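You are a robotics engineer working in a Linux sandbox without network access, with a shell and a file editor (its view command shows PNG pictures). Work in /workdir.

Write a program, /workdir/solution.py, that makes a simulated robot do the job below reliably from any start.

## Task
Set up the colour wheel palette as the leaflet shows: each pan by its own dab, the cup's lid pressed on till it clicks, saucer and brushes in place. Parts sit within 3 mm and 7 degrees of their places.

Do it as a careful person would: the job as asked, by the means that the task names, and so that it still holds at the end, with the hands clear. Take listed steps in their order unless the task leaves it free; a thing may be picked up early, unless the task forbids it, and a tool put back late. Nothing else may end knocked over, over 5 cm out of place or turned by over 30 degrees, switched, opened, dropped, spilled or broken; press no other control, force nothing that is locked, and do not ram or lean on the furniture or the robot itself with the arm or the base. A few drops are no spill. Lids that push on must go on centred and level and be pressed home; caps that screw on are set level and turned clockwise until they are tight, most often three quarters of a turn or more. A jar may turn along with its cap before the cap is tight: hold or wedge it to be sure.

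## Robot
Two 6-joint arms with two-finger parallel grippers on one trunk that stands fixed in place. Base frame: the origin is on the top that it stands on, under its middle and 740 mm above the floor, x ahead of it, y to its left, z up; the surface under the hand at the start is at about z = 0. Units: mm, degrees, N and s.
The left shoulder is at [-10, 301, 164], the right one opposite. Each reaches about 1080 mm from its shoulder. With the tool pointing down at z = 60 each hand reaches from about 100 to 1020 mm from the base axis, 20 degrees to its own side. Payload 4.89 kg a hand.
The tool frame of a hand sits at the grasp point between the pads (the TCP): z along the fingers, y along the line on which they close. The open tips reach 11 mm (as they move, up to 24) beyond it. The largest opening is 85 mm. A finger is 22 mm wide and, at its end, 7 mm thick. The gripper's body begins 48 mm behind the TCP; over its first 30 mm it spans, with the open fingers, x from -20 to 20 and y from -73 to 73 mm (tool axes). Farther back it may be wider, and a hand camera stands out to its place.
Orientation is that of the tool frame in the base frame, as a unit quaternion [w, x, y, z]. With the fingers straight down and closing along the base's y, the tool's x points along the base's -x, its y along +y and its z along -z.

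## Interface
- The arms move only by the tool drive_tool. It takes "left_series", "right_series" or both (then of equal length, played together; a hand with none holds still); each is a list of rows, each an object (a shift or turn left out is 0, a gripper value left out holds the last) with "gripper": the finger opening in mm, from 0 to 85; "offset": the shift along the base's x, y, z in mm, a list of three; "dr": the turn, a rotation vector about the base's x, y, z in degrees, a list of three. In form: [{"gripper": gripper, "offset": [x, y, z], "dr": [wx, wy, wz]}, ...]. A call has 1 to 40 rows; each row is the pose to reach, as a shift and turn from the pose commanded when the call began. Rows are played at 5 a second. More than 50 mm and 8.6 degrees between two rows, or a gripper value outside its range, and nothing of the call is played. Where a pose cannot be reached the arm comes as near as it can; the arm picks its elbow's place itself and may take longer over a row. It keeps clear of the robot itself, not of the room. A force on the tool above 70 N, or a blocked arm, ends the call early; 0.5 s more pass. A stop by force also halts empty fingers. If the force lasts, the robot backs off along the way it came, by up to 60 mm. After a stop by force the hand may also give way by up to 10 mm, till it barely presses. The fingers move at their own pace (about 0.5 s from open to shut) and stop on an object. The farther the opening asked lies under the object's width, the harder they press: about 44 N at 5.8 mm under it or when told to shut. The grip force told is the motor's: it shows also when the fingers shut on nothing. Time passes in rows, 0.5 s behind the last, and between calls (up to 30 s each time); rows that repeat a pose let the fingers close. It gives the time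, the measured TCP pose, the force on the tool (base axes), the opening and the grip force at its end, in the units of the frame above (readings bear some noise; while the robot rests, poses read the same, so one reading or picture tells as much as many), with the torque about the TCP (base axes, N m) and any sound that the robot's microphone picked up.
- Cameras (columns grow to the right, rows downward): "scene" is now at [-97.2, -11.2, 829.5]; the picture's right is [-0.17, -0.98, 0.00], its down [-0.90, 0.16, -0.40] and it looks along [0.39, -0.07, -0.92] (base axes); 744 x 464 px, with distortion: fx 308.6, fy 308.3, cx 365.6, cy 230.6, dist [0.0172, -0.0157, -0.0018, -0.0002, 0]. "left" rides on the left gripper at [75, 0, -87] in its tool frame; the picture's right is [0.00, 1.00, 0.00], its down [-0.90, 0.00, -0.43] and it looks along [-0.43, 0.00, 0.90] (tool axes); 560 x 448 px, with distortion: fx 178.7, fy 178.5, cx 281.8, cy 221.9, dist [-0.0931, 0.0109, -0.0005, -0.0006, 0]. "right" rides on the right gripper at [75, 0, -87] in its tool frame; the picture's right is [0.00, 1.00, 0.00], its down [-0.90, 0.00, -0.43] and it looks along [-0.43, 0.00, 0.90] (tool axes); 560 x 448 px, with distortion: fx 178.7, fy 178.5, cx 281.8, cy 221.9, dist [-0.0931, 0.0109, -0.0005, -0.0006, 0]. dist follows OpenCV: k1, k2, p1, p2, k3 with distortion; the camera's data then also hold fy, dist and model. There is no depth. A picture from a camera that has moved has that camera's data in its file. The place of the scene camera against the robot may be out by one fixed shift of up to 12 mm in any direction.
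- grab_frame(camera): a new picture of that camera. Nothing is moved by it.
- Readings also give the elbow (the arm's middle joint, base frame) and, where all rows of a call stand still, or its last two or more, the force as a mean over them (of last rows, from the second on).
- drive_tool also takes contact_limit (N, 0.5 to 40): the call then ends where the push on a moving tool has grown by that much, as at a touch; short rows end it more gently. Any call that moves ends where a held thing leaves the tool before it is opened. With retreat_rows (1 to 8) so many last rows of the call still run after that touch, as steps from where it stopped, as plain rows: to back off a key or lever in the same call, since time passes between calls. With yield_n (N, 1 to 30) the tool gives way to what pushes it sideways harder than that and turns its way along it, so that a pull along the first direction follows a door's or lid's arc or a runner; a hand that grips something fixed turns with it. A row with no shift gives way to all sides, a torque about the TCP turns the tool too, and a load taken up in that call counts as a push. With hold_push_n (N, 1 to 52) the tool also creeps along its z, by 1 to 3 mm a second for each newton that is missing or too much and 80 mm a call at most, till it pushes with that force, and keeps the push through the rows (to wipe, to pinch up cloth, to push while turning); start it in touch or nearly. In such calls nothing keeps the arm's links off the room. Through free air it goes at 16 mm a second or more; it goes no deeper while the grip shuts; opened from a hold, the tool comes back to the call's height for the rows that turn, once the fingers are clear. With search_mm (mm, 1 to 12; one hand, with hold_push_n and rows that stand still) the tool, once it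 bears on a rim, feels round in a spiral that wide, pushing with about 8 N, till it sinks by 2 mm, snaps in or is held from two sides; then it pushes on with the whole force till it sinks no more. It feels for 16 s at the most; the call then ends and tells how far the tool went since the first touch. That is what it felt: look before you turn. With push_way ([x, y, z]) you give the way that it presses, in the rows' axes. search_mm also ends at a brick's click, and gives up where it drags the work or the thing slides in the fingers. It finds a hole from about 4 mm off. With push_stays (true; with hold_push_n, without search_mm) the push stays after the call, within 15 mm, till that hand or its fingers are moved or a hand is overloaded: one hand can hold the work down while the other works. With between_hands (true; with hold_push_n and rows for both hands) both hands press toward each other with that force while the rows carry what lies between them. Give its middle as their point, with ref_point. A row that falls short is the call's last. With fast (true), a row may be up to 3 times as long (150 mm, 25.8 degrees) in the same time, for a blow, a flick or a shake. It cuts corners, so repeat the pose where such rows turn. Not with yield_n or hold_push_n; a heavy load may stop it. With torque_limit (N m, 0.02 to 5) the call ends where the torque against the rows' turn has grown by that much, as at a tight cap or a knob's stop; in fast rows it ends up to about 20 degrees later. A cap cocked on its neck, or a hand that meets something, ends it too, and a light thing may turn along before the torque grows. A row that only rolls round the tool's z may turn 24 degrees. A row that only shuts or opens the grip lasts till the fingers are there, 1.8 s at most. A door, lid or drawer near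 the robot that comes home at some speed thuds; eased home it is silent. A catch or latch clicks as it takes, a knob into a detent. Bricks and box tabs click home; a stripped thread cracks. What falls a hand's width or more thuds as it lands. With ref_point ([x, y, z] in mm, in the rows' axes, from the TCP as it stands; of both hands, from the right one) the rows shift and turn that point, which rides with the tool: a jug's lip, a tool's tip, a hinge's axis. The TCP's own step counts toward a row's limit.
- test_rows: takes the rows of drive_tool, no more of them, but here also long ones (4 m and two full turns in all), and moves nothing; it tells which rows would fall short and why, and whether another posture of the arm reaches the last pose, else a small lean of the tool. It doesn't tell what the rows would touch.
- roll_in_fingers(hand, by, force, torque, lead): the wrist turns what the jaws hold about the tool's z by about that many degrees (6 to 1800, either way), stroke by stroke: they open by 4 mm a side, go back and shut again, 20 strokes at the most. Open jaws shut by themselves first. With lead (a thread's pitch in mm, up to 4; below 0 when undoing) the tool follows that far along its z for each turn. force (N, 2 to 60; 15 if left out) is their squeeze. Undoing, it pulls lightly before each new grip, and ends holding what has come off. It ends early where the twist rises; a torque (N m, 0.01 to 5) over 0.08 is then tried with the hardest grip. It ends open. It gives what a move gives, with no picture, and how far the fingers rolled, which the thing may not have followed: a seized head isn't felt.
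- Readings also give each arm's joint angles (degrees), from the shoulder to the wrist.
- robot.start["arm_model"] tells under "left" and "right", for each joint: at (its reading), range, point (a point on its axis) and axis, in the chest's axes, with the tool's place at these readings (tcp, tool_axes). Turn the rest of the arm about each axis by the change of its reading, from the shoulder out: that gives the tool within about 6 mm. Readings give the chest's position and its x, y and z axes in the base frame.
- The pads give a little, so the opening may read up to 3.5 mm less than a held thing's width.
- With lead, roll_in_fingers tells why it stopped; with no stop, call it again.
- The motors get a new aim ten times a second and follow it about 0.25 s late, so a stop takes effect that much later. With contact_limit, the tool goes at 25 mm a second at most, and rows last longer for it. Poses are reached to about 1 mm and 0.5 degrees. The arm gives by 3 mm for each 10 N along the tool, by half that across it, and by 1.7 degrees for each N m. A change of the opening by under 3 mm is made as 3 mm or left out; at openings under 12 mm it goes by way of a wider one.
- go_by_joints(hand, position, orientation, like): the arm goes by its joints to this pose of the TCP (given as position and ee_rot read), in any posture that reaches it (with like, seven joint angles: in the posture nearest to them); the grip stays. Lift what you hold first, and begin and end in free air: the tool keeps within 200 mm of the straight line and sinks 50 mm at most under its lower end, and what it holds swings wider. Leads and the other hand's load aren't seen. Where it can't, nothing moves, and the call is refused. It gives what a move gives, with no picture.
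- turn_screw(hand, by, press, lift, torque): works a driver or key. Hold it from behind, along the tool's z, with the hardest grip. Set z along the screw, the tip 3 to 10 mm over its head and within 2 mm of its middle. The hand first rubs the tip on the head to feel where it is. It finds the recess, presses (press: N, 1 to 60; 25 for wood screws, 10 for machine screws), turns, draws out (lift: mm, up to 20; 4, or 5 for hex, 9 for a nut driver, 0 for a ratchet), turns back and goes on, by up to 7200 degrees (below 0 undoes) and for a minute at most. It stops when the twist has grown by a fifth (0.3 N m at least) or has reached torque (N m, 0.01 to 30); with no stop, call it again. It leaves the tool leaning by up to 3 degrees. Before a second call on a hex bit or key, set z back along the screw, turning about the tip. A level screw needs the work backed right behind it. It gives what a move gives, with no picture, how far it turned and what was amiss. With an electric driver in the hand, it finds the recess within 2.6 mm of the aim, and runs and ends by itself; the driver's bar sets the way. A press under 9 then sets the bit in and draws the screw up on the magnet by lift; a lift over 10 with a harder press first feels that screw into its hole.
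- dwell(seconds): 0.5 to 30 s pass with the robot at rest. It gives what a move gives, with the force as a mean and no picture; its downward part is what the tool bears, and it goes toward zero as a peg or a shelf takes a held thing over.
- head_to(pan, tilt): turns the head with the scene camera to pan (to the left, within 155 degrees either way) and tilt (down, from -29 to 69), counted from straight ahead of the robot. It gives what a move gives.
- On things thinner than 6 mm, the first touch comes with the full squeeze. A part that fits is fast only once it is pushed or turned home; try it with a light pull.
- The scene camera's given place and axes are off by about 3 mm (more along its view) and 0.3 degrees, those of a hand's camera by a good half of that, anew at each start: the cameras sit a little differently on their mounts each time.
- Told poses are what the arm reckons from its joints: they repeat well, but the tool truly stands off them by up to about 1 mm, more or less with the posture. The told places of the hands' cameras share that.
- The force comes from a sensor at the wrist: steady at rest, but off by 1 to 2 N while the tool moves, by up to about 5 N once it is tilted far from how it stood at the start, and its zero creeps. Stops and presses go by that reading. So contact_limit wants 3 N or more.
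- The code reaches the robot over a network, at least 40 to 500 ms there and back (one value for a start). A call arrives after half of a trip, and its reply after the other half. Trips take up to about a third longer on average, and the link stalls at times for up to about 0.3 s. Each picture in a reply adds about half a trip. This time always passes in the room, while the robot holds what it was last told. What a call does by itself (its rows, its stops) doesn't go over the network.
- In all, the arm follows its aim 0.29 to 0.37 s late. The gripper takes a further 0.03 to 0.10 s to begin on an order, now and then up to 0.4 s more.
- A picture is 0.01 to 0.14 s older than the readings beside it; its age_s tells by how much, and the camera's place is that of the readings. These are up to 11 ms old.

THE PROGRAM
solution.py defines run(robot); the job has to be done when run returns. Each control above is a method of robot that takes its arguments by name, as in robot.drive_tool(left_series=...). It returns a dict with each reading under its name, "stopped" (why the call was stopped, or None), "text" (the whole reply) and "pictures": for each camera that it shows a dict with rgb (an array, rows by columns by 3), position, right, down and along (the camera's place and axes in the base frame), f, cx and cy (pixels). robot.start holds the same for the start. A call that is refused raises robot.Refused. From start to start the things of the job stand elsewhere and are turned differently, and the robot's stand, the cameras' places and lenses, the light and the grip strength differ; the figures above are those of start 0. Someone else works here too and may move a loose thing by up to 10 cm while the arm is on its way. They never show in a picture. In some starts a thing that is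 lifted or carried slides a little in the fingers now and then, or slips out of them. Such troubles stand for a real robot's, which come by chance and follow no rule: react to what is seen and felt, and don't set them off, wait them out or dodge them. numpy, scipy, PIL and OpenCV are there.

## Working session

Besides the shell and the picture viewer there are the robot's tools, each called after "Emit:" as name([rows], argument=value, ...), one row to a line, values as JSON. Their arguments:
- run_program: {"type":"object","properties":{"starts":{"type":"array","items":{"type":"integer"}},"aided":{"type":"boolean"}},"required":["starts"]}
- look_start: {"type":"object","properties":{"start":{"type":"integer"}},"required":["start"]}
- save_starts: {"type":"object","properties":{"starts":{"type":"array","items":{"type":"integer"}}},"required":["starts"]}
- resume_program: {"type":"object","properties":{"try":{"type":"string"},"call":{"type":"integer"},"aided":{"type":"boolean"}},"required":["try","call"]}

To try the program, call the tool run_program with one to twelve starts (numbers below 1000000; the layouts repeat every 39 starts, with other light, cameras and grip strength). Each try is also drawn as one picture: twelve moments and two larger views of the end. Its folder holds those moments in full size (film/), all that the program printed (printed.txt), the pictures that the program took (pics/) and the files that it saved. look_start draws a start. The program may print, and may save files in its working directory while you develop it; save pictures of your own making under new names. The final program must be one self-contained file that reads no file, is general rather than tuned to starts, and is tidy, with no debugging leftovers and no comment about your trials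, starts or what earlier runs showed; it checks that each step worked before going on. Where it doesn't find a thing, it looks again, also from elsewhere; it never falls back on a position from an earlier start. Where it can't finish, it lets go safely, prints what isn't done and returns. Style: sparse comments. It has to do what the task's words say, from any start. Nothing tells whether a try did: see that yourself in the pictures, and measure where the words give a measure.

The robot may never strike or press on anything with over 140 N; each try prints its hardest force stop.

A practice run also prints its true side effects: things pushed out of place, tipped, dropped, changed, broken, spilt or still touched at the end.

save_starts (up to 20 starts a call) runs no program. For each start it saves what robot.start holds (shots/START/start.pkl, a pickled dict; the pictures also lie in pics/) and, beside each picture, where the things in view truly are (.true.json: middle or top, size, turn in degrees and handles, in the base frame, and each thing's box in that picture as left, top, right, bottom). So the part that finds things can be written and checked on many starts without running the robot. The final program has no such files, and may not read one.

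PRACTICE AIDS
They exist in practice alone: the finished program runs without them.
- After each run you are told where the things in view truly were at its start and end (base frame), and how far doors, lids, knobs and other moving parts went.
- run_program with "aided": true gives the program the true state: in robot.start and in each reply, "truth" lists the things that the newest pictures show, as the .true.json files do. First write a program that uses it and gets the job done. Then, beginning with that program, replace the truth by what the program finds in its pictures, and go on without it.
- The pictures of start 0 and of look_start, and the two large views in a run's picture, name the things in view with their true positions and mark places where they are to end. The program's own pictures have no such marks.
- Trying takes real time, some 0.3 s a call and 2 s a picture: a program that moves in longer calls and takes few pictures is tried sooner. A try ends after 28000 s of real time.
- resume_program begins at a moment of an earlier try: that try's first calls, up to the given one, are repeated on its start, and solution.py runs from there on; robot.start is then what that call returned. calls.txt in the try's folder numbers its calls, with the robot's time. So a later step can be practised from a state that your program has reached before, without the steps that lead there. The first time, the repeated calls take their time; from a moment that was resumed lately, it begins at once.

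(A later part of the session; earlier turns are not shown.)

```bash
cd /workdir && cat src/b_view.py src/b_palette.py; sed -n 305,345p src/d_job.py
```

```text
# ---------------------------------------------------------------- pictures

def cuboid(xs, ys, zs):
    return np.array([(x, y, z) for x in xs for y in ys for z in zs], float)


def plane(xs, ys, z):
    return np.stack(np.broadcast_arrays(xs[None], ys[:, None], z), -1)


class View:
    """A picture with its camera; arm is the one that carries the camera, if any."""

    def __init__(self, picture, arm=None):
        self.rgb = cv2.GaussianBlur(picture['rgb'].astype(np.float32), (0, 0), .45)
        u, _, v = np.linalg.svd(np.array([picture[key] for key in ('right', 'down', 'along')], float))
        self.axes, self.place, self.arm = u @ v, np.array(picture['position'], float), arm
        self.focal = np.array([picture['f'], picture.get('fy', picture['f'])])
        self.centre = np.array([picture['cx'], picture['cy']])
        self.dist = np.array(picture.get('dist', [0] * 5), float)
        self.open = np.zeros(self.rgb.shape[:2], np.uint8)
        self.open[3:-3, 3:-3] = 1
        if arm:
            self.tool = arm.pose
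            self.mask_fingers(arm.reading('opening'))

    def mask_fingers(self, width):
        tip, half = fingertip(width), width / 2 + 1
        for s in (-1, 1):
            finger = cuboid((-11.5, 11.5), (s * half, s * (half + 7.5)), (tip - 42, tip + .5))
            links = np.array([(18, half + 8, tip - 40), (14, half + 24, tip - 48), (-14, half + 24, tip - 44),
                              (-14, half + 8, tip - 26), (-20, half, tip - 42), (20, half, tip - 42),
                              (16, half + 36, -66), (25, half + 36, -95), (25, 10, -95)]) * [1, s, 1]
            for points in (finger, links):
                self.mask(apply(self.tool, points))
        self.mask(apply(self.tool, np.vstack([cuboid([12], (-32, 32), [-47]), cuboid([40], (-40, 40), [-92])])))

    def mask(self, points):
        cv2.fillConvexPoly(self.open, cv2.convexHull(self.project(points).round().astype(np.int32)), 0)

    @property
    def origin(self):
        return self.place + self.tool[:3, :3] @ self.arm.camera_shift if self.arm else self.place

    def project(self, points):
        local = (points - self.origin) @ self.axes.T
        xy = local[..., :2] / np.maximum(local[..., 2:], norm(local[..., :2])[..., None] / 3 + 1e-6)
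        x, y = xy[..., 0], xy[..., 1]
        r = np.minimum(x * x + y * y, 5)
        k1, k2, p1, p2, k3 = self.dist
        gain = 1 + r * (k1 + r * (k2 + r * k3))
        bent = [x * gain + 2 * p1 * x * y + p2 * (r + 2 * x * x), y * gain + p1 * (r + 2 * y * y) + 2 * p2 * x * y]
        return np.stack(bent, -1) * self.focal + self.centre

    @staticmethod
    def lookup(image, uv, how):
        uv = uv.astype(np.float32)
        flat = uv.reshape(-1, uv.shape[-2], 2)
        return cv2.remap(image, flat, None, how).reshape(uv.shape[:-1] + image.shape[2:])

    def colours(self, uv):
        return self.lookup(self.rgb, uv, cv2.INTER_LINEAR) / np.float32(self.arm.white if self.arm else 1)

    def sees(self, uv):
        return self.lookup(self.open, uv, cv2.INTER_NEAREST) > 0

    def sample(self, points):
        uv = self.project(points)
        return self.colours(uv), self.sees(uv)

    def scale(self, point):
        """Pixels per mm at that point."""
        return self.focal[0] / norm(point - self.origin)

    def top_view(self, xs, ys, z):
        return self.sample(plane(xs, ys, z))

    def edges(self, uv, normals, reach, slope):
        """Along each normal, the offset and strength of the best edge; slope rates colour steps."""
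        steps = np.arange(-reach - 1, reach + 1.01, 1 / 3)
        line = uv[:, None] + steps[None, :, None] * normals[:, None]
        colours = self.colours(line)
        strength = slope(colours[:, :-4], colours[:, 4:])
        steps = steps[2:-2]
        left, middle, right = strength[:, :-2], strength[:, 1:-1], strength[:, 2:]
        tops = np.where((middle >= left) & (middle >= right), middle, 0)
        best = (np.arange(len(uv)), (tops * (1 - .5 * (steps[1:-1] / (reach + 1)) ** 2)).argmax(1))
        curve = np.minimum(left[best] - 2 * middle[best] + right[best], -1e-9)
        offset = steps[1:-1][best[1]] + np.clip((left[best] - right[best]) / curve / 2, -1, 1) / 3
        seen = self.sees(uv) & self.sees(uv + normals * (offset[:, None] + 1))
        return offset, np.maximum(tops[best], 0), seen


def whitening(inner, outer):
    """How much whiter it gets from the inner colour to the outer one."""
    return (outer.min(-1) - inner.min(-1)) / (inner.mean(-1) + outer.mean(-1) + 30) * 2


def tint(rgb):
    """Colour without its brightness, as two opponent channels."""
    r, g, b = np.moveaxis(rgb / (rgb.sum(-1, keepdims=True) + 25), -1, 0)
    return np.stack([(2 * r - g - b) / 2, (g - b) * .866], -1)


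def shades(rgb):
    """Tint and log brightness, weighted so that distances between colours compare."""
    return np.concatenate([2.5 * tint(rgb), np.log(rgb.mean(-1, keepdims=True) + 20)], -1)


def hue_match(rgb, hue, full):
    """0 to 1: how far the colour leans toward the hue (an angle); 1 from the saturation full on."""
    along, across = np.moveaxis(tint(rgb) @ yawed(hue)[:2, :2], -1, 0)
    return np.clip((along - 2 * abs(across)) / full, 0, 1)


def seen_colours(views, points):
    return np.vstack([rgb[seen] for rgb, seen in (view.sample(points) for view in views)])


def peaks(score, xs, ys, count, apart):
    """The highest places of a map as (value, x, y, index), at least apart cells from each other."""
    score, found = np.array(score, np.float32), []
    for _ in range(count):
        j, i = np.unravel_index(score.argmax(), score.shape)
        found.append((score[j, i], xs[i], ys[j], (j, i)))
        cv2.circle(score, (int(i), int(j)), apart, -9, -1)
    return found


def fit_edges(views, outline, start, raters, reaches, prior, floor=.03):
    """Moves a model until its outlines lie on edges in the views.

    outline(view, x) gives the image normals and a function that maps parameters to the outline's pixels.
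    Returns the parameters and, for each view, how well each visible outline point is backed by an edge.
    """
    x = np.array(start, float)
    for reach in reaches:
        matches = []
        for view, slope in zip(views, raters):
            pixels, normals, unit_length = outline(view, x)
            uv = pixels(x)
            span = max(reach * unit_length, 1.4)
            offset, strength, seen = view.edges(uv, normals, span, slope)
            weight = seen * strength / (strength + floor)
            matches.append((pixels, normals, uv + offset[:, None] * normals, weight, seen, span))
        for _ in range(3):
            def misses(x):
                return np.concatenate([dot(m[0](x) - m[2], m[1]) for m in matches] + [prior(x)])

            miss = misses(x)
            slopes = np.stack([(misses(x + d) - miss) * 100 for d in np.eye(len(x)) / 100], 1)
            weights = np.concatenate([m[3] / (1 + (dot(m[0](x) - m[2], m[1]) * 3.5 / m[5]) ** 2) for m in matches])
            weighted = slopes.T * np.r_[weights, np.ones(len(miss) - len(weights))]
            x = x - np.linalg.solve(weighted @ slopes + .003 * np.eye(len(x)), weighted @ miss)
    return x, [(m[3] * np.exp(-(dot(m[0](x) - m[2], m[1]) / .8) ** 2))[m[4]] for m in matches]


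# ---------------------------------------------------------------- the palette

PAINTS = {  # in the leaflet's order: direction on the wheel, hue, saturation, lightness against the surroundings
    'red': (30, 0, .35, -.3), 'orange': (60, 24, .31, -.12), 'yellow': (90, 51, .27, .03),
    'blue': (300, -130, .26, -.27), 'purple': (330, -90, .175, -.27), 'pink': (0, -30, .14, .12),
    'beige': (210, 39, .106, .13), 'green': (240, 116, .205, -.35), 'teal': (270, -178, .21, -.2),
    'grey': (120, -131, .026, -.12), 'black': (150, -127, .01, -.77), 'brown': (180, 19, .165, -.5)}
EMPTY_WELL, BARE_WHITE = (38, .028, -.3), (0, 0., .35)
PALETTE_TOP, WELL_FLOOR, SOCKET_TOP = 15., 9., 36.
DAB = (99.5, 6.9, 16.3)


def palette_outline():
    """Points and outward normals of the dabs' rims in the palette's frame."""
    circle = ring(1, count=14)
    points = [(circle * [DAB[1], DAB[2], 0] + [DAB[0], 0, PALETTE_TOP]) @ yawed(a).T for a in range(0, 360, 30)]
    normals = [unit(circle * [DAB[2], DAB[1], 0]) @ yawed(a).T for a in range(0, 360, 30)]
    return np.vstack(points), np.vstack(normals)


def flat_pose(x):
    return frame([x[0], x[1], 0], yawed(x[2]))


def spot_palette(view):
    """Rough place and turn of the wheel of dabs, with a score."""
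    step = 3.
    xs, ys = np.arange(30, 600, step), np.arange(-480, 420, step)
    rgb, seen = view.top_view(xs, ys, PALETTE_TOP)
    colour = cv2.GaussianBlur(tint(rgb), (0, 0), 1.)
    colour = (colour - cv2.GaussianBlur(colour, (0, 0), 7.)) * seen[..., None]
    maps = []
    for angle, hue, saturation, _ in PAINTS.values():
        if saturation > .13:
            along, across = np.moveaxis(colour @ yawed(hue)[:2, :2], -1, 0)
            match = np.clip((along - abs(across)) / .06, 0, 1).astype(np.float32)
            maps.append((angle, np.pad(cv2.GaussianBlur(match, (0, 0), 1.), 40)))
    best = (0, None)
    for yaw in range(0, 360, 4):
        total = 0
        for angle, match in maps:
            i, j = 40 + np.round(yawed(yaw + angle)[:2, 0] * DAB[0] / step).astype(int)
            total = total + match[j:j + len(ys), i:i + len(xs)]
        j, i = np.unravel_index(total.argmax(), total.shape)
        if total[j, i] / len(maps) > best[0]:
            best = (total[j, i] / len(maps), np.array([xs[i], ys[j], yaw]))
    return best


def fit_palette(views, start, reaches=(7, 4, 2, 1), arm=None):
    """Refines the palette's (x, y, yaw); given an arm, also where its camera really sits."""
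    points, normals = palette_outline()

    def outline(view, x):
        def pixels(x):
            shift = view.tool[:3, :3] @ x[4:] if arm else 0
            return view.project(apply(flat_pose(x), points + x[3] * normals) - shift)

        along = pixels(x + np.eye(len(x))[3]) - pixels(x)
        ahead = view.project(apply(flat_pose(x), points + np.cross(UP, normals)))
        across = unit(ahead - view.project(apply(flat_pose(x), points)))[:, ::-1] * [1, -1]
        return pixels, across * np.sign(dot(across, along))[:, None], view.scale(np.r_[x[:2], 0])

    x, backing = fit_edges(views, outline, np.r_[start, np.zeros(4 if arm else 1)], [whitening] * len(views),
                           reaches, lambda x: x[3:] * [1, .05, .05, .05][:len(x) - 3], floor=.05)
    return x, np.concatenate(backing)


def white_balance(views, palette):
    """The colour cast of the views, from the brighter unclipped parts of the palette's white hub."""
    hub = apply(palette, np.vstack([ring(radius, PALETTE_TOP, 36) for radius in (33, 40, 47)]))
    rgb = seen_colours(views, hub)
    rgb = rgb[np.argsort(rgb.max(1))][:max((rgb.max(1) < 222).sum(), 20)]
    rgb = rgb[len(rgb) // 2:] + 1
    return np.median(rgb / rgb.mean(1, keepdims=True), 0)
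        blocks = self.blocks(part, deck=False)
        room = np.min([arm.clearance(T, blocks, width + 5, np.zeros((0, 4)))
                       for T in (poses, shifted(poses, (part.depth + 25) * UP))], 0)
        return list(zip(room, poses))

    def options(self, arm, part, level, direct):
        """The best few (grip, width, opening) for that arm; direct ones can also set the part in its place."""
        cost, grips, widths, openings, exact = part.grips(level)
        tools, blocks = part.pose @ grips, self.blocks(part, deck=False)
        room, lowest = np.zeros((2, len(tools)))
        for opening in np.unique(openings):
            k = openings == opening
            room[k] = np.min([arm.clearance(back(tools[k], d), blocks, opening) for d in (0, part.above)], 0)
            tips = cuboid((-11, 11), (-opening / 2 - 3, opening / 2 + 3), [fingertip(widths[k][0] - 2)])
            lowest[k] = (tools[k, 2, :3] @ tips.T).min(1) + tools[k, 2, 3]
        floor = PALETTE_TOP if self.on_deck(part.pose[:3, 3]) else 0 if part.tilt(part.pose) < 5 else MAT - 1
        turn = norm(rotvec(tools[:, :3, :3] @ arm.pose[:3, :3].T))
        cost = cost + np.maximum(7 - room, 0) / 1.5 + turn / 70 + 1.2 * (lowest < MAT + .5)
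        for grip in part.tried_grips:
            cost += 2.5 * ((abs(grips[:, :3, 1] @ grip[:3, 1]) > .99) & (norm((grips - grip)[:, :3, 3]) < 4))
        possible = (room > (1.5 if level else 3.5)) & (lowest > floor + .5) & (exact | (not direct))
        found = []
        for k in [k for k in np.argsort(cost) if possible[k]][:150]:
            seat_room = max(r for r, _ in self.seat_poses(arm, part, grips[k], widths[k])) if direct else 7
            if seat_room > 1.5:
                found.append((cost[k] + max(7 - seat_room, 0) / 1.5, k))
                if len(found) == 8:
                    break
        return [(grips[k], widths[k], openings[k]) for _, k in sorted(found)[:3]]

    def grip_choices(self, part):
        """Yields (arm, grip, width, opening, direct), the most promising first."""
        near, far = self.arms_for(part)
        for arm, level, direct in ((near, 0, True), (near, 1, True), (near, 2, False), (near, 1, False),
                                   (far, 0, True), (far, 1, True), (near, 3, False), (far, 2, False)):
            self.park(arm.other)
            for option in self.options(arm, part, level, direct):
                yield (arm, *option, direct)
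        part.lost = True
        raise NoWay('no grip can be reached')
```

```bash
cd /workdir && cat src/a_geom.py src/c_arm.py; cat rp.py t_rev.py t_dab.py t_dab2.py
```

```text
"""Sets up the colour wheel palette: twelve pans, the cup with its lid, the saucer and two brushes."""
import re

import cv2
import numpy as np
from scipy.optimize import linear_sum_assignment
from scipy.spatial.transform import Rotation

UP = np.array([0., 0., 1.])
DOWN = np.diag([-1., 1., -1.])


# ---------------------------------------------------------------- geometry

def norm(v):
    return np.linalg.norm(v, axis=-1)


def unit(v):
    return v / np.maximum(norm(v), 1e-9)[..., None]


def dot(a, b):
    return (a * b).sum(-1)


def rotation(v):
    return Rotation.from_rotvec(np.array(v, float), degrees=True).as_matrix()


def rotvec(R):
    return Rotation.from_matrix(R).as_rotvec(degrees=True)


def yawed(angle):
    return rotation(np.multiply.outer(angle, UP))


def frame(p=(0, 0, 0), R=np.eye(3)):
    p = np.asarray(p, float)
    T = np.zeros(np.broadcast_shapes(p.shape[:-1], R.shape[:-2]) + (4, 4))
    T[..., :3, :3], T[..., :3, 3], T[..., 3, 3] = R, p, 1
    return T


def inverse(T):
    return np.linalg.inv(T)


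def apply(T, points):
    return np.asarray(points, float) @ T[:3, :3].T + T[:3, 3]


def shifted(T, by):
    return frame(T[..., :3, 3] + by, T[..., :3, :3])


def angle_between(a, b):
    return np.degrees(np.arccos(np.clip(dot(unit(a), unit(b)), -1, 1)))


def swing(a, b):
    """Rotation vector of the shortest turn from direction a to direction b."""
    return unit(np.cross(a, b)) * angle_between(a, b)


def heading(v):
    return np.degrees(np.arctan2(v[..., 1], v[..., 0]))


def wrap(angle, period=360):
    return (angle + period / 2) % period - period / 2


def tool_pose(q):
    """Pose from (x, y, z, yaw, lean about x, lean about y); all zero angles point straight down."""
    q = np.asarray(q, float)
    lean = rotation(q[..., [4, 5, 5]] * [1, 1, 0])
    return frame(q[..., :3], lean @ yawed(q[..., 3]) @ DOWN)


def ring(radius, z=0., count=24):
    a = np.arange(count) * 2 * np.pi / count
    return np.c_[radius * np.cos(a), radius * np.sin(a), np.full(count, float(z))]


# ---------------------------------------------------------------- robot model

def fingertip(width):
    """How far the fingertips reach beyond the TCP at this opening."""
    return np.sqrt(57.15 ** 2 - (width / 2 - 5) ** 2) - 32.6


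def hand_balls(width):
    """The hand with its camera as balls (x, y, z, radius) in the tool frame."""
    tip, half = fingertip(width), width / 2
    balls = [(0, 0, -76, 28), (0, 0, -115, 42), (0, 0, -158, 45), (0, 0, -200, 45), (76, 0, -108, 26)]
    balls += [(-46, y, z, 12.5) for y in (-13, 0, 13) for z in (-98, -112)]
    for s in (-1, 1):
        balls += [(x, s * (half + 3.5), tip - back, 4.2) for x in (-7.5, 0, 7.5) for back in (3.5, 14)]
        balls += [(0, s * (half + 8), tip - 27, 11), (0, s * (half + 18), tip - 48, 17), (0, s * 50, -72, 21)]
    return np.array(balls, float)


def segment_distance(p, a, b):
    t = np.clip(dot(p - a, b - a) / dot(b - a, b - a), 0, 1)
    return norm(p - a - t[..., None] * (b - a))


def block(at, top, radius=0., half=(0., 0.), yaw=0.):
    """An upright obstacle whose footprint is a rectangle grown by radius."""
    return (at[0], at[1], np.cos(np.radians(yaw)), np.sin(np.radians(yaw)), half[0], half[1], radius, top)


def block_distance(p, blocks):
    x, y, c, s, hx, hy, radius, top = np.array(blocks, np.float32).T
    p = p.astype(np.float32)
    dx, dy, dz = p[..., :1] - x, p[..., 1:2] - y, p[..., 2:] - top
    u, v = abs(dx * c + dy * s) - hx, abs(dy * c - dx * s) - hy
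    side = np.hypot(np.maximum(u, 0), np.maximum(v, 0)) + np.minimum(np.maximum(u, v), 0) - radius
    return (np.hypot(np.maximum(side, 0), np.maximum(dz, 0)) + np.minimum(np.maximum(side, dz), 0)).min(-1)


class Posture:
    """Where the links of one arm (side 1 left, -1 right) are for an array of tool poses."""

    def __init__(self, side, T):
        x, y, z, p = (T[:, :3, k] for k in range(4))
        base = np.array([60., 420. * side, 164.])
        flange = p - 242 * z
        span = norm((flange - base)[:, :2])
        self.pan = heading(flange - base) + side * np.degrees(np.arcsin(np.minimum(134 / span, 1)))
        out = yawed(self.pan)[:, :, 0]
        inward = side * np.cross(out, UP)
        axis = unit(side * np.cross(inward, z))
        wrist = flange - 100 * axis
        reach, height = dot(wrist - base, out), wrist[:, 2] - base[2]
        bend = np.arccos(np.clip((reach ** 2 + height ** 2 - 425 ** 2 - 392 ** 2) / (2 * 425 * 392), -1, 1))
        lift = np.arctan2(reach, height) - np.arctan2(392 * np.sin(bend), 425 + 392 * np.cos(bend))
        elbow = base + 425 * (np.sin(lift)[:, None] * out + np.cos(lift)[:, None] * UP)
        self.roll = np.degrees(np.arctan2(dot(y, axis), -dot(x, axis)))
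        self.room = 6 * np.min([172 - abs(self.roll), 163 - np.degrees(bend), np.degrees(bend) - 10,
                                (span - 140) / 6, 70 - abs(angle_between(z, inward) - 90)], 0)
        fore = wrist - 127 * inward
        self.wrist = np.stack([flange, flange + 35 * axis, wrist], 1)
        self.forearm = np.stack([wrist - 64 * inward] + [fore + t * (elbow - fore) for t in (0, .2, .4, .6, .8)], 1)
        self.bars = [(base + 60 * inward, base + 150 * inward, 63), (base + 137 * inward, elbow + 137 * inward, 88)]


STAND = [block((60, y), top, radius) for y in (-420, 420) for top, radius in ((76, 103), (217, 85))]
STAND += [block((0, 0), 52, 55), block((0, 0), 170, 28)]
CAMERA = np.array([75., 0, -87, 1])
MAST = np.array([[10., 0, 100], [-100., 0, 830]])


# ---------------------------------------------------------------- moving

class Trouble(Exception):
    """A step did not work; the caller looks again and retries."""


class NoWay(Trouble):
    """No way to do it was found, and nothing was touched."""


class Arm:
    def __init__(self, job, name, side):
        self.job, self.robot, self.name, self.side = job, job.robot, name, side
        self.width = self.asked = 85.
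        self.load = np.zeros((0, 4))
        self.camera_shift, self.white = np.zeros(3), np.ones(3)
        self.held = self.grip = None

    def reading(self, key):
        return self.job.state[f'{self.name}_{key}']

    @property
    def pose(self):
        w, x, y, z = self.reading('ee_rot')
        return frame(self.reading('position'), Rotation.from_quat([x, y, z, w]).as_matrix())

    @property
    def other(self):
        return next(arm for arm in self.job.arms if arm is not self)

    def coords(self, T):
        """Inverse of tool_pose, with the yaw unwound to the turn that the wrist really has."""
        lean = swing(-UP, T[:3, 2])
        yaw = heading((rotation(-lean) @ T[:3, :3] @ DOWN)[:, 0])
        posture = Posture(self.side, T[None])
        wound = posture.pan[0] - posture.roll[0]
        return np.r_[T[:3, 3], wound + wrap(yaw - wound), lean[:2]]

    def balls(self, T, width, load):
        local = np.vstack([hand_balls(width), load])
        posture = Posture(self.side, T)
        hand = T[:, None, :3, 3] + local[:, :3] @ T[:, :3, :3].transpose(0, 2, 1)
        centres = np.concatenate([hand, posture.wrist, posture.forearm], 1)
        return centres, np.r_[local[:, 3], 45, 45, 53, [52] * 6], posture

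    def clearance(self, T, blocks, width=None, load=None):
        """For each pose, the least room to the robot itself, to the furniture and to the blocks."""
        T = np.reshape(T, (-1, 4, 4))
        p, r, posture = self.balls(T, self.width if width is None else width, self.load if load is None else load)
        own = [(segment_distance(p[:, :-6], a[:, None], b[:, None]) - r[:-6] - size).min(1)
               for a, b, size in posture.bars]
        q, sizes, away = self.other.balls(self.other.pose[None], self.other.width, self.other.load)
        big, theirs = r > 15, sizes > 15
        near = [(norm(p[:, big, None] - q[0, theirs]) - r[big, None] - sizes[theirs]).min((1, 2)) - 15]
        near += [(segment_distance(p, a[0], b[0]) - r - size).min(1) - 15 for a, b, size in away.bars]
        fixed = np.minimum(segment_distance(p, *MAST) - 20, block_distance(p, STAND)) - 2
        around = np.minimum(self.job.furniture_distance(p), block_distance(p, blocks))
        return np.min([posture.room, np.min(own, 0) - 2, *near, (np.minimum(fixed, around) - r).min(1)], 0)

    def rows(self, poses, width=None):
        start = self.pose
        grip = {} if width is None else {'gripper': float(width)}
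        rows, turn = [], np.zeros(3)
        for T in poses:
            short = rotvec(T[:3, :3] @ start[:3, :3].T)
            turn = min((short, short - 360 * unit(short)), key=lambda v: norm(v - turn))
            rows.append({'offset': (T[:3, 3] - start[:3, 3]).tolist(), 'dr': turn.tolist(), **grip})
        return rows

    def drive(self, rows, **options):
        try:
            self.job.state = self.robot.drive_tool(**{self.name + '_series': rows}, **options)
        except self.robot.Refused as refusal:
            raise Trouble(f'move refused: {refusal}')
        self.job.listen(self.job.state)
        return self.job.state['stopped']

    def off(self, T):
        return norm(self.pose[:3, 3] - T[:3, 3]), norm(rotvec(self.pose[:3, :3] @ T[:3, :3].T))

    def reaches(self, poses):
        poses = poses[np.unique(np.linspace(0, len(poses) - 1, 30).round().astype(int))]
        try:
            reply = self.robot.test_rows(**{self.name + '_series': self.rows(poses)})
        except self.robot.Refused:
            return False
        return 'fall short' not in reply['text']

    @staticmethod
    def sample(corners, step, turn=7.5):
        """Poses along straight legs through the corners, at most step and turn apart."""
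        path = []
        for a, b in zip(corners, corners[1:]):
            d = b - a
            lean = max(norm(a[4:]), norm(b[4:]))
            count = max(norm(d[:3]) / step, np.hypot(d[3], norm(d[4:])) * (1 + lean / 300) / turn)
            if count > .02:
                path.append(np.linspace(a, b, int(count) + 2)[1:])
        return [tool_pose(leg) for leg in path or [corners[-1][None]]]

    def routes(self, a, b):
        """Ever more roundabout ways from a to b, as lists of corners."""
        def lifted(q, z, straight):
            back = UP if straight else -tool_pose(q)[:3, 2]
            return np.r_[q[:3] + back * max(z - q[2], 0) / max(back[2], .5), q[3:]]

        yield [a, b]
        heights = [z for z in (80, 120, 160, 200, 250, 310) if z > min(a[2], b[2]) + 10] or [0]
        for z in heights:
            yield [a, lifted(b, z, False), b]
            yield [a, lifted(a, z, False), b]
            for straight in (False, True):
                yield [a, lifted(a, z, straight), lifted(b, z, straight), b]
        rng = np.random.default_rng(0)
        for k in range(260):
            ends = [lifted(q, q[2] + rng.uniform(0, 40 + k), rng.random() < .4) for q in (a, b)]
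            hub = ends[0] + rng.uniform(0, 1, 6) * (ends[1] - ends[0])
            hub[:3] = rng.uniform(250, 470), hub[1] + rng.normal() * (30 + k / 3), rng.uniform(80, 130 + k)
            hub[4:] *= rng.random()
            yield [a, ends[0], hub, ends[1], b]

    def plan(self, goal, width, margin=14.):
        """Routes to the goal, best first; near its ends a route may be as tight as they are."""
        a, b = self.coords(self.pose), self.coords(goal)
        blocks = self.job.blocks()
        ends = self.clearance(tool_pose([a, b]), blocks, width)
        found, good = [], 0
        for corners in self.routes(a, b):
            path = np.concatenate(self.sample(corners, 14., 7.5))
            gone = np.cumsum(np.r_[0, norm(np.diff(path[:, :3, 3], axis=0))])
            wanted = np.minimum(margin, np.minimum(ends[0] - 1 + gone / 5, ends[1] - 1 + (gone[-1] - gone) / 5))
            lack = max((wanted - self.clearance(path, blocks, width)).max(), 0)
            if lack < margin - 4:
                effort = sum(len(leg) + 1 for leg in self.sample(corners, 45.))
                found.append((effort + 10 * lack, len(found), corners))
                good += lack == 0
                if good >= (1 if len(corners) < 5 else 4):
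                    break
        return [corners for _, _, corners in sorted(found)]

    def travel(self, goal, width=None):
        """Goes round all known obstacles to the goal, and brings the fingers to width on the way."""
        if width is not None and width < self.width - 10:
            self.fingers(width)
        for corners in self.plan(goal, self.width if width is None else max(width, self.width))[:5]:
            legs = self.sample(corners, 36. if len(self.load) else 46.)
            if self.reaches(np.concatenate(legs)):
                break
        else:
            raise NoWay('no clear way')
        poses = []
        for leg in legs:
            if len(leg) > 1:
                last = self.coords(leg[-2]) * .3 + self.coords(leg[-1]) * .7
                leg = np.insert(leg, -1, tool_pose(last), 0)
            poses += list(leg)
        while poses:
            count, start = 0, self.pose[:3, :3]
            while count < min(len(poses), 40) and norm(rotvec(poses[count][:3, :3] @ start.T)) < 165:
                count += 1
            stopped = self.drive(self.rows(poses[:count], width))
            self.width = self.width if width is None else width
            if stopped or self.off(poses[count - 1])[0] > 6:
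                raise Trouble(f'stopped on the way: {stopped}')
            poses = poses[count:]

    def line(self, goal, step=15., width=None, **options):
        """A straight move; returns why it was stopped, if it was."""
        poses = self.sample([self.coords(self.pose), self.coords(goal)], step, 5.)[0]
        stopped = self.drive(self.rows(poses, width), **options)
        self.width = self.width if width is None else width
        return stopped

    def settle(self, goal):
        for _ in range(2):
            shift, turn = self.off(goal)
            if shift > .8 or turn > .6:
                self.line(goal)

    def fingers(self, width):
        self.drive([{'gripper': float(min(width, 85))}] * 2)
        self.asked, self.width = width, max(width, self.reading('opening'))

    def take(self, part, grip):
        """Notes that the part is held, with the tool at the pose grip in its frame."""
        self.held, self.grip = part, grip
        self.load = np.c_[apply(inverse(grip), part.balls[:, :3]), part.balls[:, 3]]

    def holds(self):
        return self.held is not None and self.reading('opening') > (self.asked + self.width) / 2

    def check_hold(self):
        if not self.holds():
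            raise Trouble('it slipped out of the fingers')

    def let_go(self, width):
        if not self.held.lost:
            self.held.found(self.pose @ inverse(self.grip), [])
        self.held, self.load = None, np.zeros((0, 4))
        self.fingers(width)

    def look(self):
        reply = self.robot.grab_frame(camera=self.name)
        self.job.listen(reply)
        return View(reply['pictures'][self.name], self)
import sys,json,cv2,numpy as np,glob,os
sys.path.insert(0,'/workdir')
import solution as S
from solution import *
np.set_printoptions(precision=2,suppress=True,linewidth=200)
class FA:
    def __init__(s): s.camera_shift=np.zeros(3); s.white=np.ones(3); s.w=85
    def reading(s,k): return s.w
CAMR=np.array([[0,1,0],[-.9,0,-.43],[-.43,0,.9]]); u,_,v=np.linalg.svd(CAMR); CAMR=u@v
def load(d,name,arm,w=85):
    j=json.load(open(f'{d}/pics/{name}.json')); j['rgb']=cv2.imread(f'{d}/pics/{name}.png')[...,::-1]
    A=np.array([j['right'],j['down'],j['along']]); R=A.T@CAMR
    arm.pose=frame(np.array(j['position'])-R@[75,0,-87],R); arm.w=w
    return View(j,arm)
def calib(d,names,arm):
    vs=[load(d,n,arm) for n in names]
    sc,x=max((spot_palette(v) for v in vs),key=lambda f:f[0])
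    x,b=fit_palette(vs,x); x,b=fit_palette(vs,x[:3],(7,4,2,1,1),arm)
    arm.camera_shift=x[4:]; arm.white=white_balance(vs,flat_pose(x)); return flat_pose(x)
from rp import *
import warnings; warnings.simplefilter('ignore')
d='runs/054_start11706'
fs=sorted([os.path.basename(f)[:-4] for f in glob.glob(d+'/pics/*.png')],key=lambda f:int(f.split('_')[0]))[3:]
a=FA(); pal=calib(d,[f for f in fs if 'right' in f][1:4],a); print(a.camera_shift,a.white)
views=[load(d,n+'_right',a) for n in ('623','626','629')]
j=Job.__new__(Job); j.parts=leaflet_parts(j.on_deck); j.palette=pal; j.place_palette(views,j.palette_coords())
pans=j.parts[:12]
for p in pans:
    T=j.seat(p);l=p.looks(views,T)
    m=np.array([mismatch(l,q.paint,.27) for q in pans])
    print(f'{p.name:11}',*[(p.colour([v],T)*a.white).round() for v in views],round(mismatch(l,p.paint,.27),1),pans[m.argmin()].name,m.min().round(1),[j.at_seat(p,v) for v in views])
for p in j.parts[12:]: print(p.name,[j.at_seat(p,v) for v in views],[round(p.coloured([v],j.seat(p)),2) for v in views])
cv2.imwrite('tmp/m.png',np.hstack([cv2.resize(cv2.imread(f'{d}/pics/{n}_right.png')[40:260,170:390],(460,460),interpolation=cv2.INTER_CUBIC) for n in ('623','626','629')]))
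from rp import *
import warnings,pickle; warnings.simplefilter('ignore')
from multiprocessing import Pool
def one(d):
    fs=sorted([os.path.basename(f)[:-4] for f in glob.glob(d+'/pics/*.png')],key=lambda f:int(f.split('_')[0]))[3:]
    side=fs[-1].split('_')[1];S_=[f for f in fs if side in f]
    a=FA(); pal=calib(d,S_[1:4],a)
    first=[load(d,f,a) for f in S_[1:4]]
    last=[]
    for f in S_[::-1][:25]:
        v=load(d,f,a)
        if abs(a.pose[2,3]-205)<3 and norm(a.pose[:2,3]-pal[:2,3])<75: last.append(v)
        if len(last)==3: break
    if len(last)<2: return None
    j=Job.__new__(Job); j.parts=leaflet_parts(j.on_deck); j.palette=pal
    out={'d':d,'white':a.white}
    for key,vs in (('empty',first),('full',last)):
        j.place_palette(vs,j.palette_coords());rows=[]
        for p in j.parts[:12]:
            T=j.seat(p);pts=apply(T,cuboid((25,27.5,30),(-8,-4,0,4,8),[6]))
            rows.append([(p.colour([v],T),np.median(np.vstack([seen_colours([v],pts)]),0),p.coloured([v],T)) for v in vs])
        out[key]=rows
    out['looks']=[p.looks(last,j.seat(p)) for p in j.parts[:12]]
    out['lid']=[(np.median(seen_colours([v],apply(j.seat(j.parts[13]),ring(19,12))),0),j.parts[13].coloured([v],j.seat(j.parts[13]))) for v in last]
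    return out
if __name__=='__main__':
    ds=[d for k in('037','038','039','041','054') for d in sorted(glob.glob(f'runs/{k}_start*'))]
    with Pool(2) as p: r=[x for x in p.map(one,ds,1) if x]
    pickle.dump(r,open('tmp/dab.pkl','wb'));print(len(ds),len(r))
from rp import *
import pickle
r=pickle.load(open('tmp/dab.pkl','rb'));names=list(PAINTS)
dist=lambda a,b:norm(tint(a)-tint(b))
for k,n in enumerate(names):
    f=np.array([(dist(c,dab),col,(c*x['white']).max(),norm(tint(c)),norm(tint(dab))) for x in r for c,dab,col in x['full'][k] if np.isfinite(dab).all()])
    e=np.array([(dist(c,dab),col,(c*x['white']).max()) for x in r for c,dab,col in x['empty'][k] if np.isfinite(dab).all()])
    cl=f[:,2]>248
    print(f'{n:7} n{len(f)} clipped {cl.sum()} fails {(f[:,1]<=.5).sum()} (clipped {(f[cl,1]<=.5).sum()}) dabdist',np.percentile(f[:,0],[50,95,100])*100,'failing:',np.sort(f[f[:,1]<=.5,0]*100)[:12],'empty min',(e[:,0].min()*100).round(1),'empty clipped',(e[:,2]>248).sum(),np.sort(e[e[:,2]>248,0]*100)[:5])
L=[(heading(tint(c)),norm(tint(c)),col,(c*x['white']).max(),x['d']) for x in r for c,col in x['lid']]
print(np.percentile([l[0] for l in L],[0,5,50,95,100]),np.percentile([l[1] for l in L],[0,5,50,95,100]))
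for l in sorted(L,key=lambda l:l[2])[:10]: print(np.array(l[:4]),l[4])
P=list(PAINTS.values())
for x in r:
    M=np.array([[mismatch(l,q[1:],.27) for q in P] for l in x['looks']]);x['M']=M
D=np.array([np.diag(x['M']) for x in r]);print(np.percentile(D,[50,90,98,100],0))
```

```bash
cd /workdir && python3 t_rev.py; ls runs/054_start11706; cat runs/054_start11706/printed.txt; cat chk.py; nproc
```

```text
[0.37 0.68 2.21] [1.09 1.02 0.89]
red pan     [255. 119. 105.] [255. 123. 109.] [253.  94.  81.] 1.6 red pan 1.6 [np.True_, np.True_, np.True_]
orange pan  [255. 217. 145.] [255. 219. 148.] [254. 191. 105.] 5.9 beige pan 1.1 [np.False_, np.False_, np.False_]
yellow pan  [254. 254. 198.] [254. 254. 200.] [255. 254. 162.] 12.4 grey pan 2.9 [np.False_, np.False_, np.False_]
blue pan    [ 94. 114. 199.] [ 72.  89. 161.] [101. 120. 202.] 0.3 blue pan 0.3 [np.True_, np.True_, np.True_]
purple pan  [189. 117. 205.] [185. 112. 199.] [173.  98. 183.] 0.6 purple pan 0.6 [np.True_, np.True_, np.True_]
pink pan    [255. 207. 234.] [255. 208. 236.] [252. 192. 216.] 4.2 purple pan 3.8 [np.False_, np.False_, np.True_]
beige pan   [218. 178. 113.] [225. 183. 117.] [250. 208. 142.] 0.5 beige pan 0.5 [np.True_, np.True_, np.True_]
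green pan   [ 89. 165.  67.] [ 67. 127.  47.] [ 95. 165.  76.] 0.6 green pan 0.6 [np.True_, np.True_, np.True_]
teal pan    [ 80. 182. 166.] [ 59. 152. 134.] [ 85. 188. 171.] 0.6 teal pan 0.6 [np.True_, np.True_, np.True_]
grey pan    [204. 197. 186.] [187. 180. 168.] [182. 174. 162.] 0.5 grey pan 0.5 [np.True_, np.True_, np.True_]
black pan   [97. 93. 85.] [77. 75. 68.] [83. 80. 73.] 0.5 black pan 0.5 [np.True_, np.True_, np.True_]
brown pan   [127.  83.  58.] [124.  80.  57.] [133.  91.  67.] 0.7 brown pan 0.7 [np.True_, np.True_, np.True_]
cup [np.False_, np.False_, np.False_] [np.float64(0.0), np.float64(0.0), np.float64(0.0)]
lid [np.False_, np.True_, np.False_] [np.float64(0.37), np.float64(0.54), np.float64(0.27)]
saucer [np.False_, np.True_, np.True_] [np.float64(0.99), np.float64(1.0), np.float64(1.0)]
quill brush [np.True_, np.True_, np.True_] [np.float64(0.98), np.float64(1.06), np.float64(1.07)]
wash brush [np.True_, np.True_, np.True_] [np.float64(1.01), np.float64(1.08), np.float64(1.09)]
calls.txt
film
film.png
pics
printed.txt
solution.py
blue pan: the fingers met something
beige pan: the looks at it do not agree
orange pan: it is not where it was
orange pan: no grip can be reached
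orange pan: it is not where it was
yellow pan: the grip missed (27.7 mm)
Not done: orange pan, yellow pan, lid
import numpy as np, sys
order='blue orange black green pink grey red teal brown yellow purple beige'.split()
ang=dict(red=30,orange=60,yellow=90,grey=120,black=150,brown=180,beige=210,green=240,teal=270,blue=300,purple=330,pink=0)
def chk(line):
    s,rest=line.split(':'); v=[list(map(float,g.split())) for g in rest.split(';')]
    px,py,yaw=v[0]; u=lambda a:np.array([np.cos(np.radians(a)),np.sin(np.radians(a))])
    c=np.array([px,py])+11.5*u(yaw)
    e=[np.hypot(*(np.array(p[:2])-c-72*u(yaw+ang[n]))) for n,p in zip(order,v[1:13])]
    a=[abs((p[2]-yaw-ang[n]+90)%180-90) for n,p in zip(order,v[1:13])]
    b=[np.hypot(*(np.array(p[:2])-c-123.6*u(yaw)-33.1*k*u(yaw+90))) for k,p in zip((1,-1),v[13:15])]
    print(s,'pan max %.1f mm %.0f deg; brushes %.1f %.1f; cup %.1f'%(max(e),max(a),*b,np.hypot(*(np.array(v[15][:2])-c))))
for l in sys.stdin:
    if l.strip(): chk(l)
2
```

View /workdir/tmp/m.png

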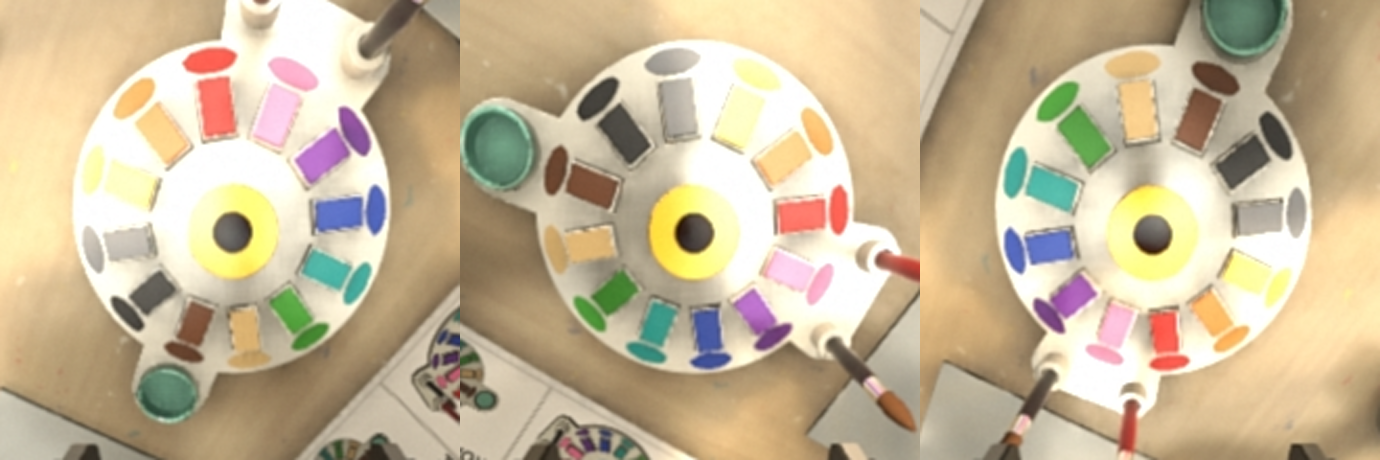

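```bash
cd /workdir && head -c 1500 runs/054_start11706/calls.txt; echo; wc -l runs/054_start11706/calls.txt; for s in 11700 11706 11707; do echo == $s; cat runs/054_start$s/printed.txt; grep -n "contact_limit.: 6\|contact_limit=6\|contact_limit 6" runs/054_start$s/calls.txt | cut -c1-220 | head -30; done; cat story.py
```

```text
1 1.3 s drive_tool
2 2.3 s drive_tool
3 2.6 s test_rows
4 6.2 s drive_tool
5 6.5 s test_rows
6 9.1 s drive_tool
7 9.3 s grab_frame
8 9.7 s test_rows
9 12.5 s drive_tool
10 12.7 s grab_frame
11 13.1 s test_rows
12 16.7 s drive_tool
13 17.0 s grab_frame
14 17.4 s test_rows
15 20.8 s drive_tool
16 21.0 s grab_frame
17 21.5 s test_rows
18 27.1 s drive_tool
19 29.6 s drive_tool
20 29.8 s grab_frame
21 30.1 s test_rows
22 33.9 s drive_tool
23 34.1 s grab_frame
24 34.5 s test_rows
25 37.5 s drive_tool
26 37.7 s grab_frame
27 38.1 s test_rows
28 41.7 s drive_tool
29 42.0 s grab_frame
30 42.3 s test_rows
31 45.7 s drive_tool
32 46.0 s grab_frame
33 46.4 s test_rows
34 51.9 s drive_tool
35 54.1 s drive_tool
36 54.3 s grab_frame
37 63.0 s test_rows
38 68.3 s drive_tool
39 69.8 s drive_tool
40 70.0 s grab_frame
41 72.2 s drive_tool
42 72.4 s test_rows
43 77.9 s drive_tool
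44 81.7 s drive_tool
45 81.9 s test_rows
46 82.2 s grab_frame
47 83.4 s drive_tool
48 85.0 s drive_tool
49 86.7 s drive_tool
50 88.1 s drive_tool
51 88.3 s test_rows
52 92.2 s drive_tool
53 92.4 s test_rows
54 92.6 s grab_frame
55 94.0 s drive_tool
56 96.0 s drive_tool
57 98.1 s drive_tool
58 103.9 s drive_tool
59 105.3 s drive_tool
60 107.3 s drive_tool
61 107.5 s grab_frame
62 107.9 s test_rows
63 109.9 s drive_tool
64 110.2 s grab_frame
65 110.7 s test_rows
66 113.6 s drive_tool
67 113.9 s test_rows
68 115.7 s drive_tool
69 115.9 s grab_frame
70 117.8 s drive_tool
71 118.1 s test_rows
72 119.7 s drive_tool
73 119.9 s
1251 runs/054_start11706/calls.txt
== 11700
blue pan: stopped on the way: stopped in row 18 (left hand): the held thing left the tool; the commanded pose is now the measured one
purple pan: the fingers met something
beige pan: the looks at it do not agree
beige pan: it slipped out of the fingers
lid: it is not where it was
Everything is in its place.
== 11706
blue pan: the fingers met something
beige pan: the looks at it do not agree
orange pan: it is not where it was
orange pan: no grip can be reached
orange pan: it is not where it was
yellow pan: the grip missed (27.7 mm)
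Not done: orange pan, yellow pan, lid
== 11707
blue pan: the fingers met something
lid: no grip can be reached
Everything is in its place.
import sys,glob,os,json,cv2,numpy as np
d=sys.argv[1]; a,b=int(sys.argv[2]),int(sys.argv[3]); cols=int(sys.argv[4]) if len(sys.argv)>4 else 8
fs=sorted([os.path.basename(f)[:-4] for f in glob.glob(d+'/pics/*.png')],key=lambda f:int(f.split('_')[0]))[3:]
calls=[l.split() for l in open(d+'/calls.txt')]; g=[c for c in calls if c[3]=='grab_frame']
w=1400//cols; ims=[]
for k,(f,c) in enumerate(zip(fs,g)):
    if a<=int(c[0])<=b:
        im=cv2.resize(cv2.imread(f'{d}/pics/{f}.png')[60:330,130:430],(w,w*9//10),interpolation=cv2.INTER_AREA)
        cv2.putText(im,f'{c[0]}{f.split("_")[1][0]} p{f.split("_")[0]}',(2,14),0,.5,(0,0,255),2); ims.append(im)
while len(ims)%cols: ims.append(ims[0]*0)
cv2.imwrite('tmp/m.png',np.vstack([np.hstack(ims[i:i+cols]) for i in range(0,len(ims),cols)]))
```

```bash
cd /workdir && python3 story.py runs/054_start11707 100 200 6 && cp tmp/m.png tmp/m1.png && python3 story.py runs/054_start11706 100 200 6 && cp tmp/m.png tmp/m2.png; sed -n 110,160p runs/054_start11707/calls.txt | tr '\n' ';'
```

```text
110 167.9 s test_rows;111 168.1 s grab_frame;112 169.4 s drive_tool;113 171.2 s drive_tool;114 173.3 s drive_tool;115 174.8 s drive_tool;116 175.1 s test_rows;117 178.8 s drive_tool;118 179.0 s test_rows;119 179.3 s grab_frame;120 180.7 s drive_tool;121 183.9 s drive_tool;122 185.4 s drive_tool;123 187.4 s drive_tool;124 187.6 s grab_frame;125 188.0 s test_rows;126 190.1 s drive_tool;127 190.3 s grab_frame;128 190.8 s test_rows;129 193.5 s drive_tool;130 193.8 s test_rows;131 199.1 s drive_tool;132 200.8 s drive_tool;133 201.0 s grab_frame;134 203.0 s drive_tool;135 203.3 s test_rows;136 209.4 s drive_tool;137 214.3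 s drive_tool;138 214.5 s test_rows;139 214.7 s grab_frame;140 216.0 s drive_tool;141 217.7 s drive_tool;142 220.2 s drive_tool;143 220.6 s test_rows;144 226.7 s drive_tool;145 232.0 s drive_tool;146 234.3 s drive_tool;147 234.6 s grab_frame;148 235.2 s test_rows;149 241.7 s drive_tool;150 247.2 s drive_tool;151 249.7 s drive_tool;152 250.0 s test_rows;153 250.2 s grab_frame;154 251.5 s drive_tool;155 253.2 s drive_tool;156 255.6 s drive_tool;157 257.1 s drive_tool;158 257.3 s test_rows;159 263.0 s drive_tool;160 263.3 s test_rows;
```

View /workdir/tmp/m1.png

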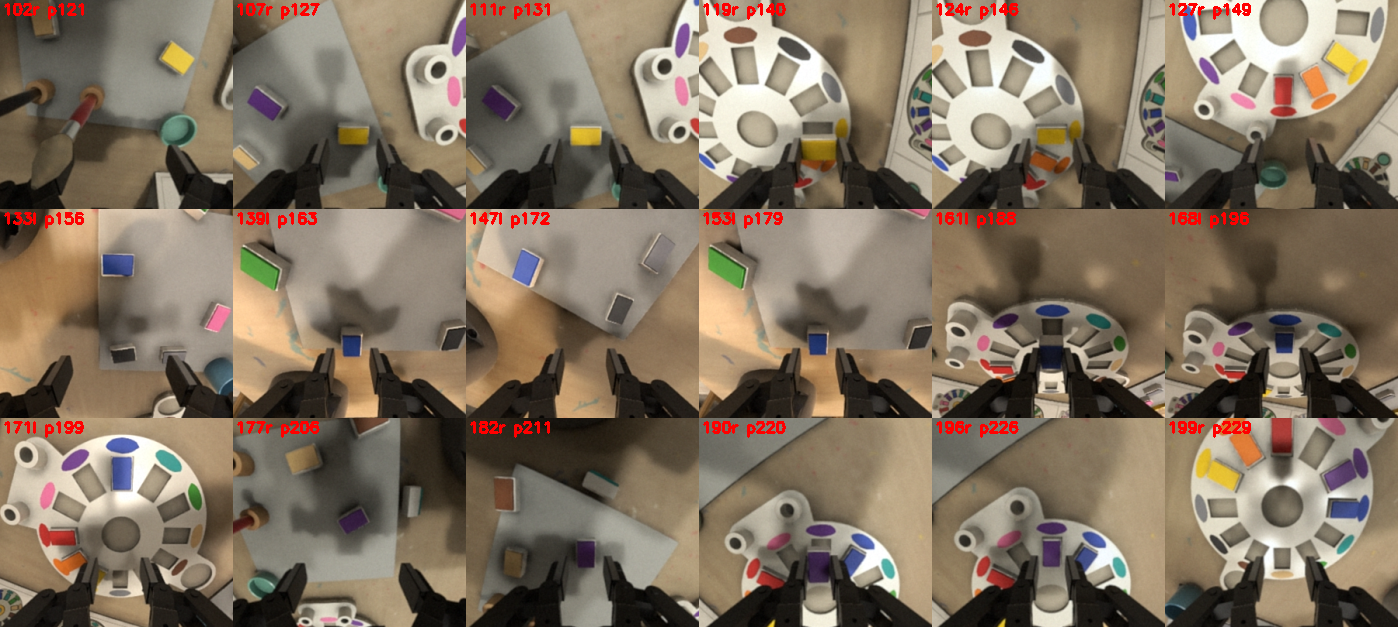

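View /workdir/tmp/m2.png

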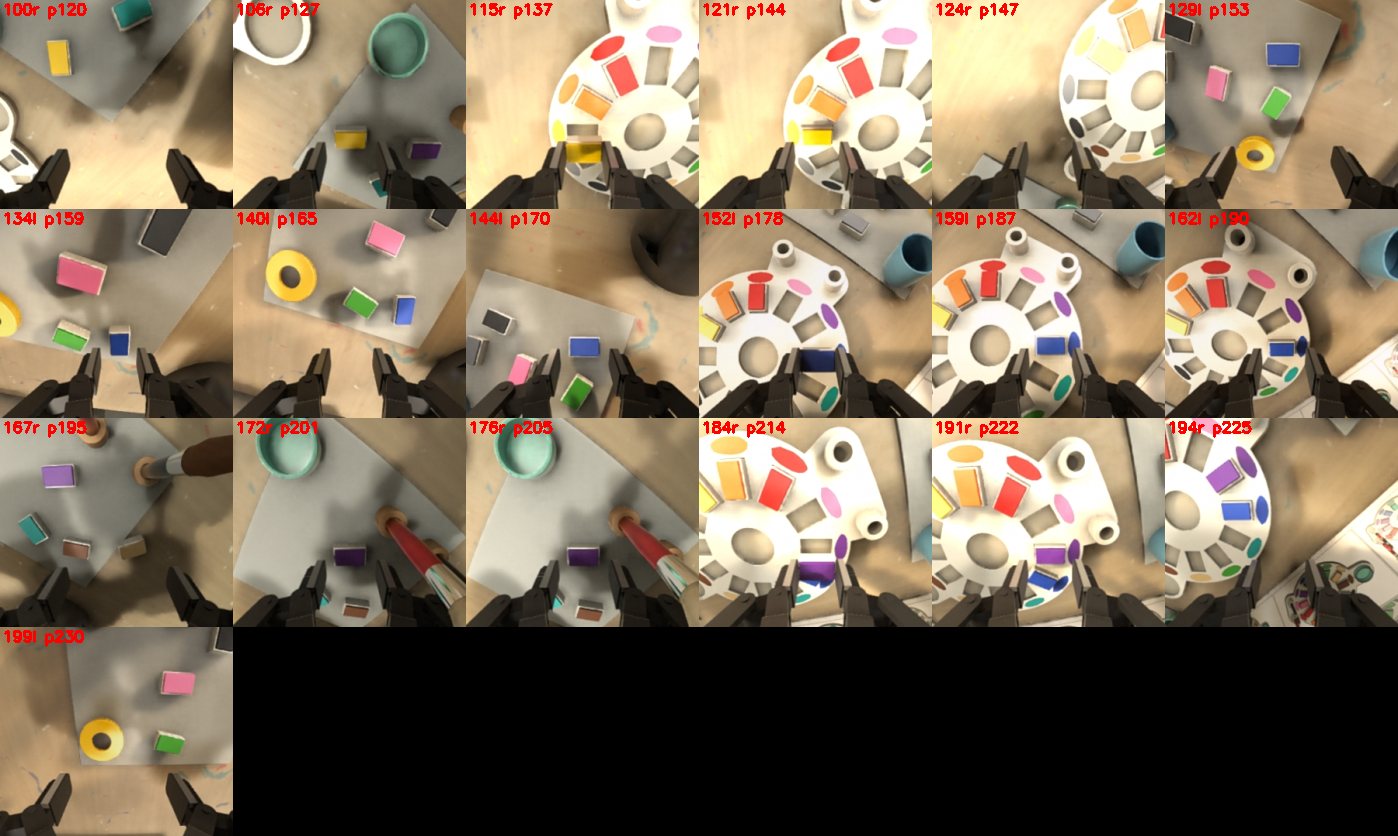

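```bash
cd /workdir && sed -n 128,146p runs/054_start11706/calls.txt | tr '\n' ';'; cat > solution.py <<'E'
def run(robot):
    print(robot.start['text'])
E
```

```text
128 194.2 s drive_tool;129 194.4 s grab_frame;130 196.3 s drive_tool;131 196.5 s test_rows;132 200.2 s drive_tool;133 200.4 s test_rows;134 200.6 s grab_frame;135 201.8 s drive_tool;136 203.4 s drive_tool;137 205.9 s drive_tool;138 206.2 s test_rows;139 207.7 s drive_tool;140 207.9 s grab_frame;141 208.5 s test_rows;142 212.3 s drive_tool;143 212.5 s test_rows;144 212.7 s grab_frame;145 213.9 s drive_tool;146 215.5 s drive_tool;
```

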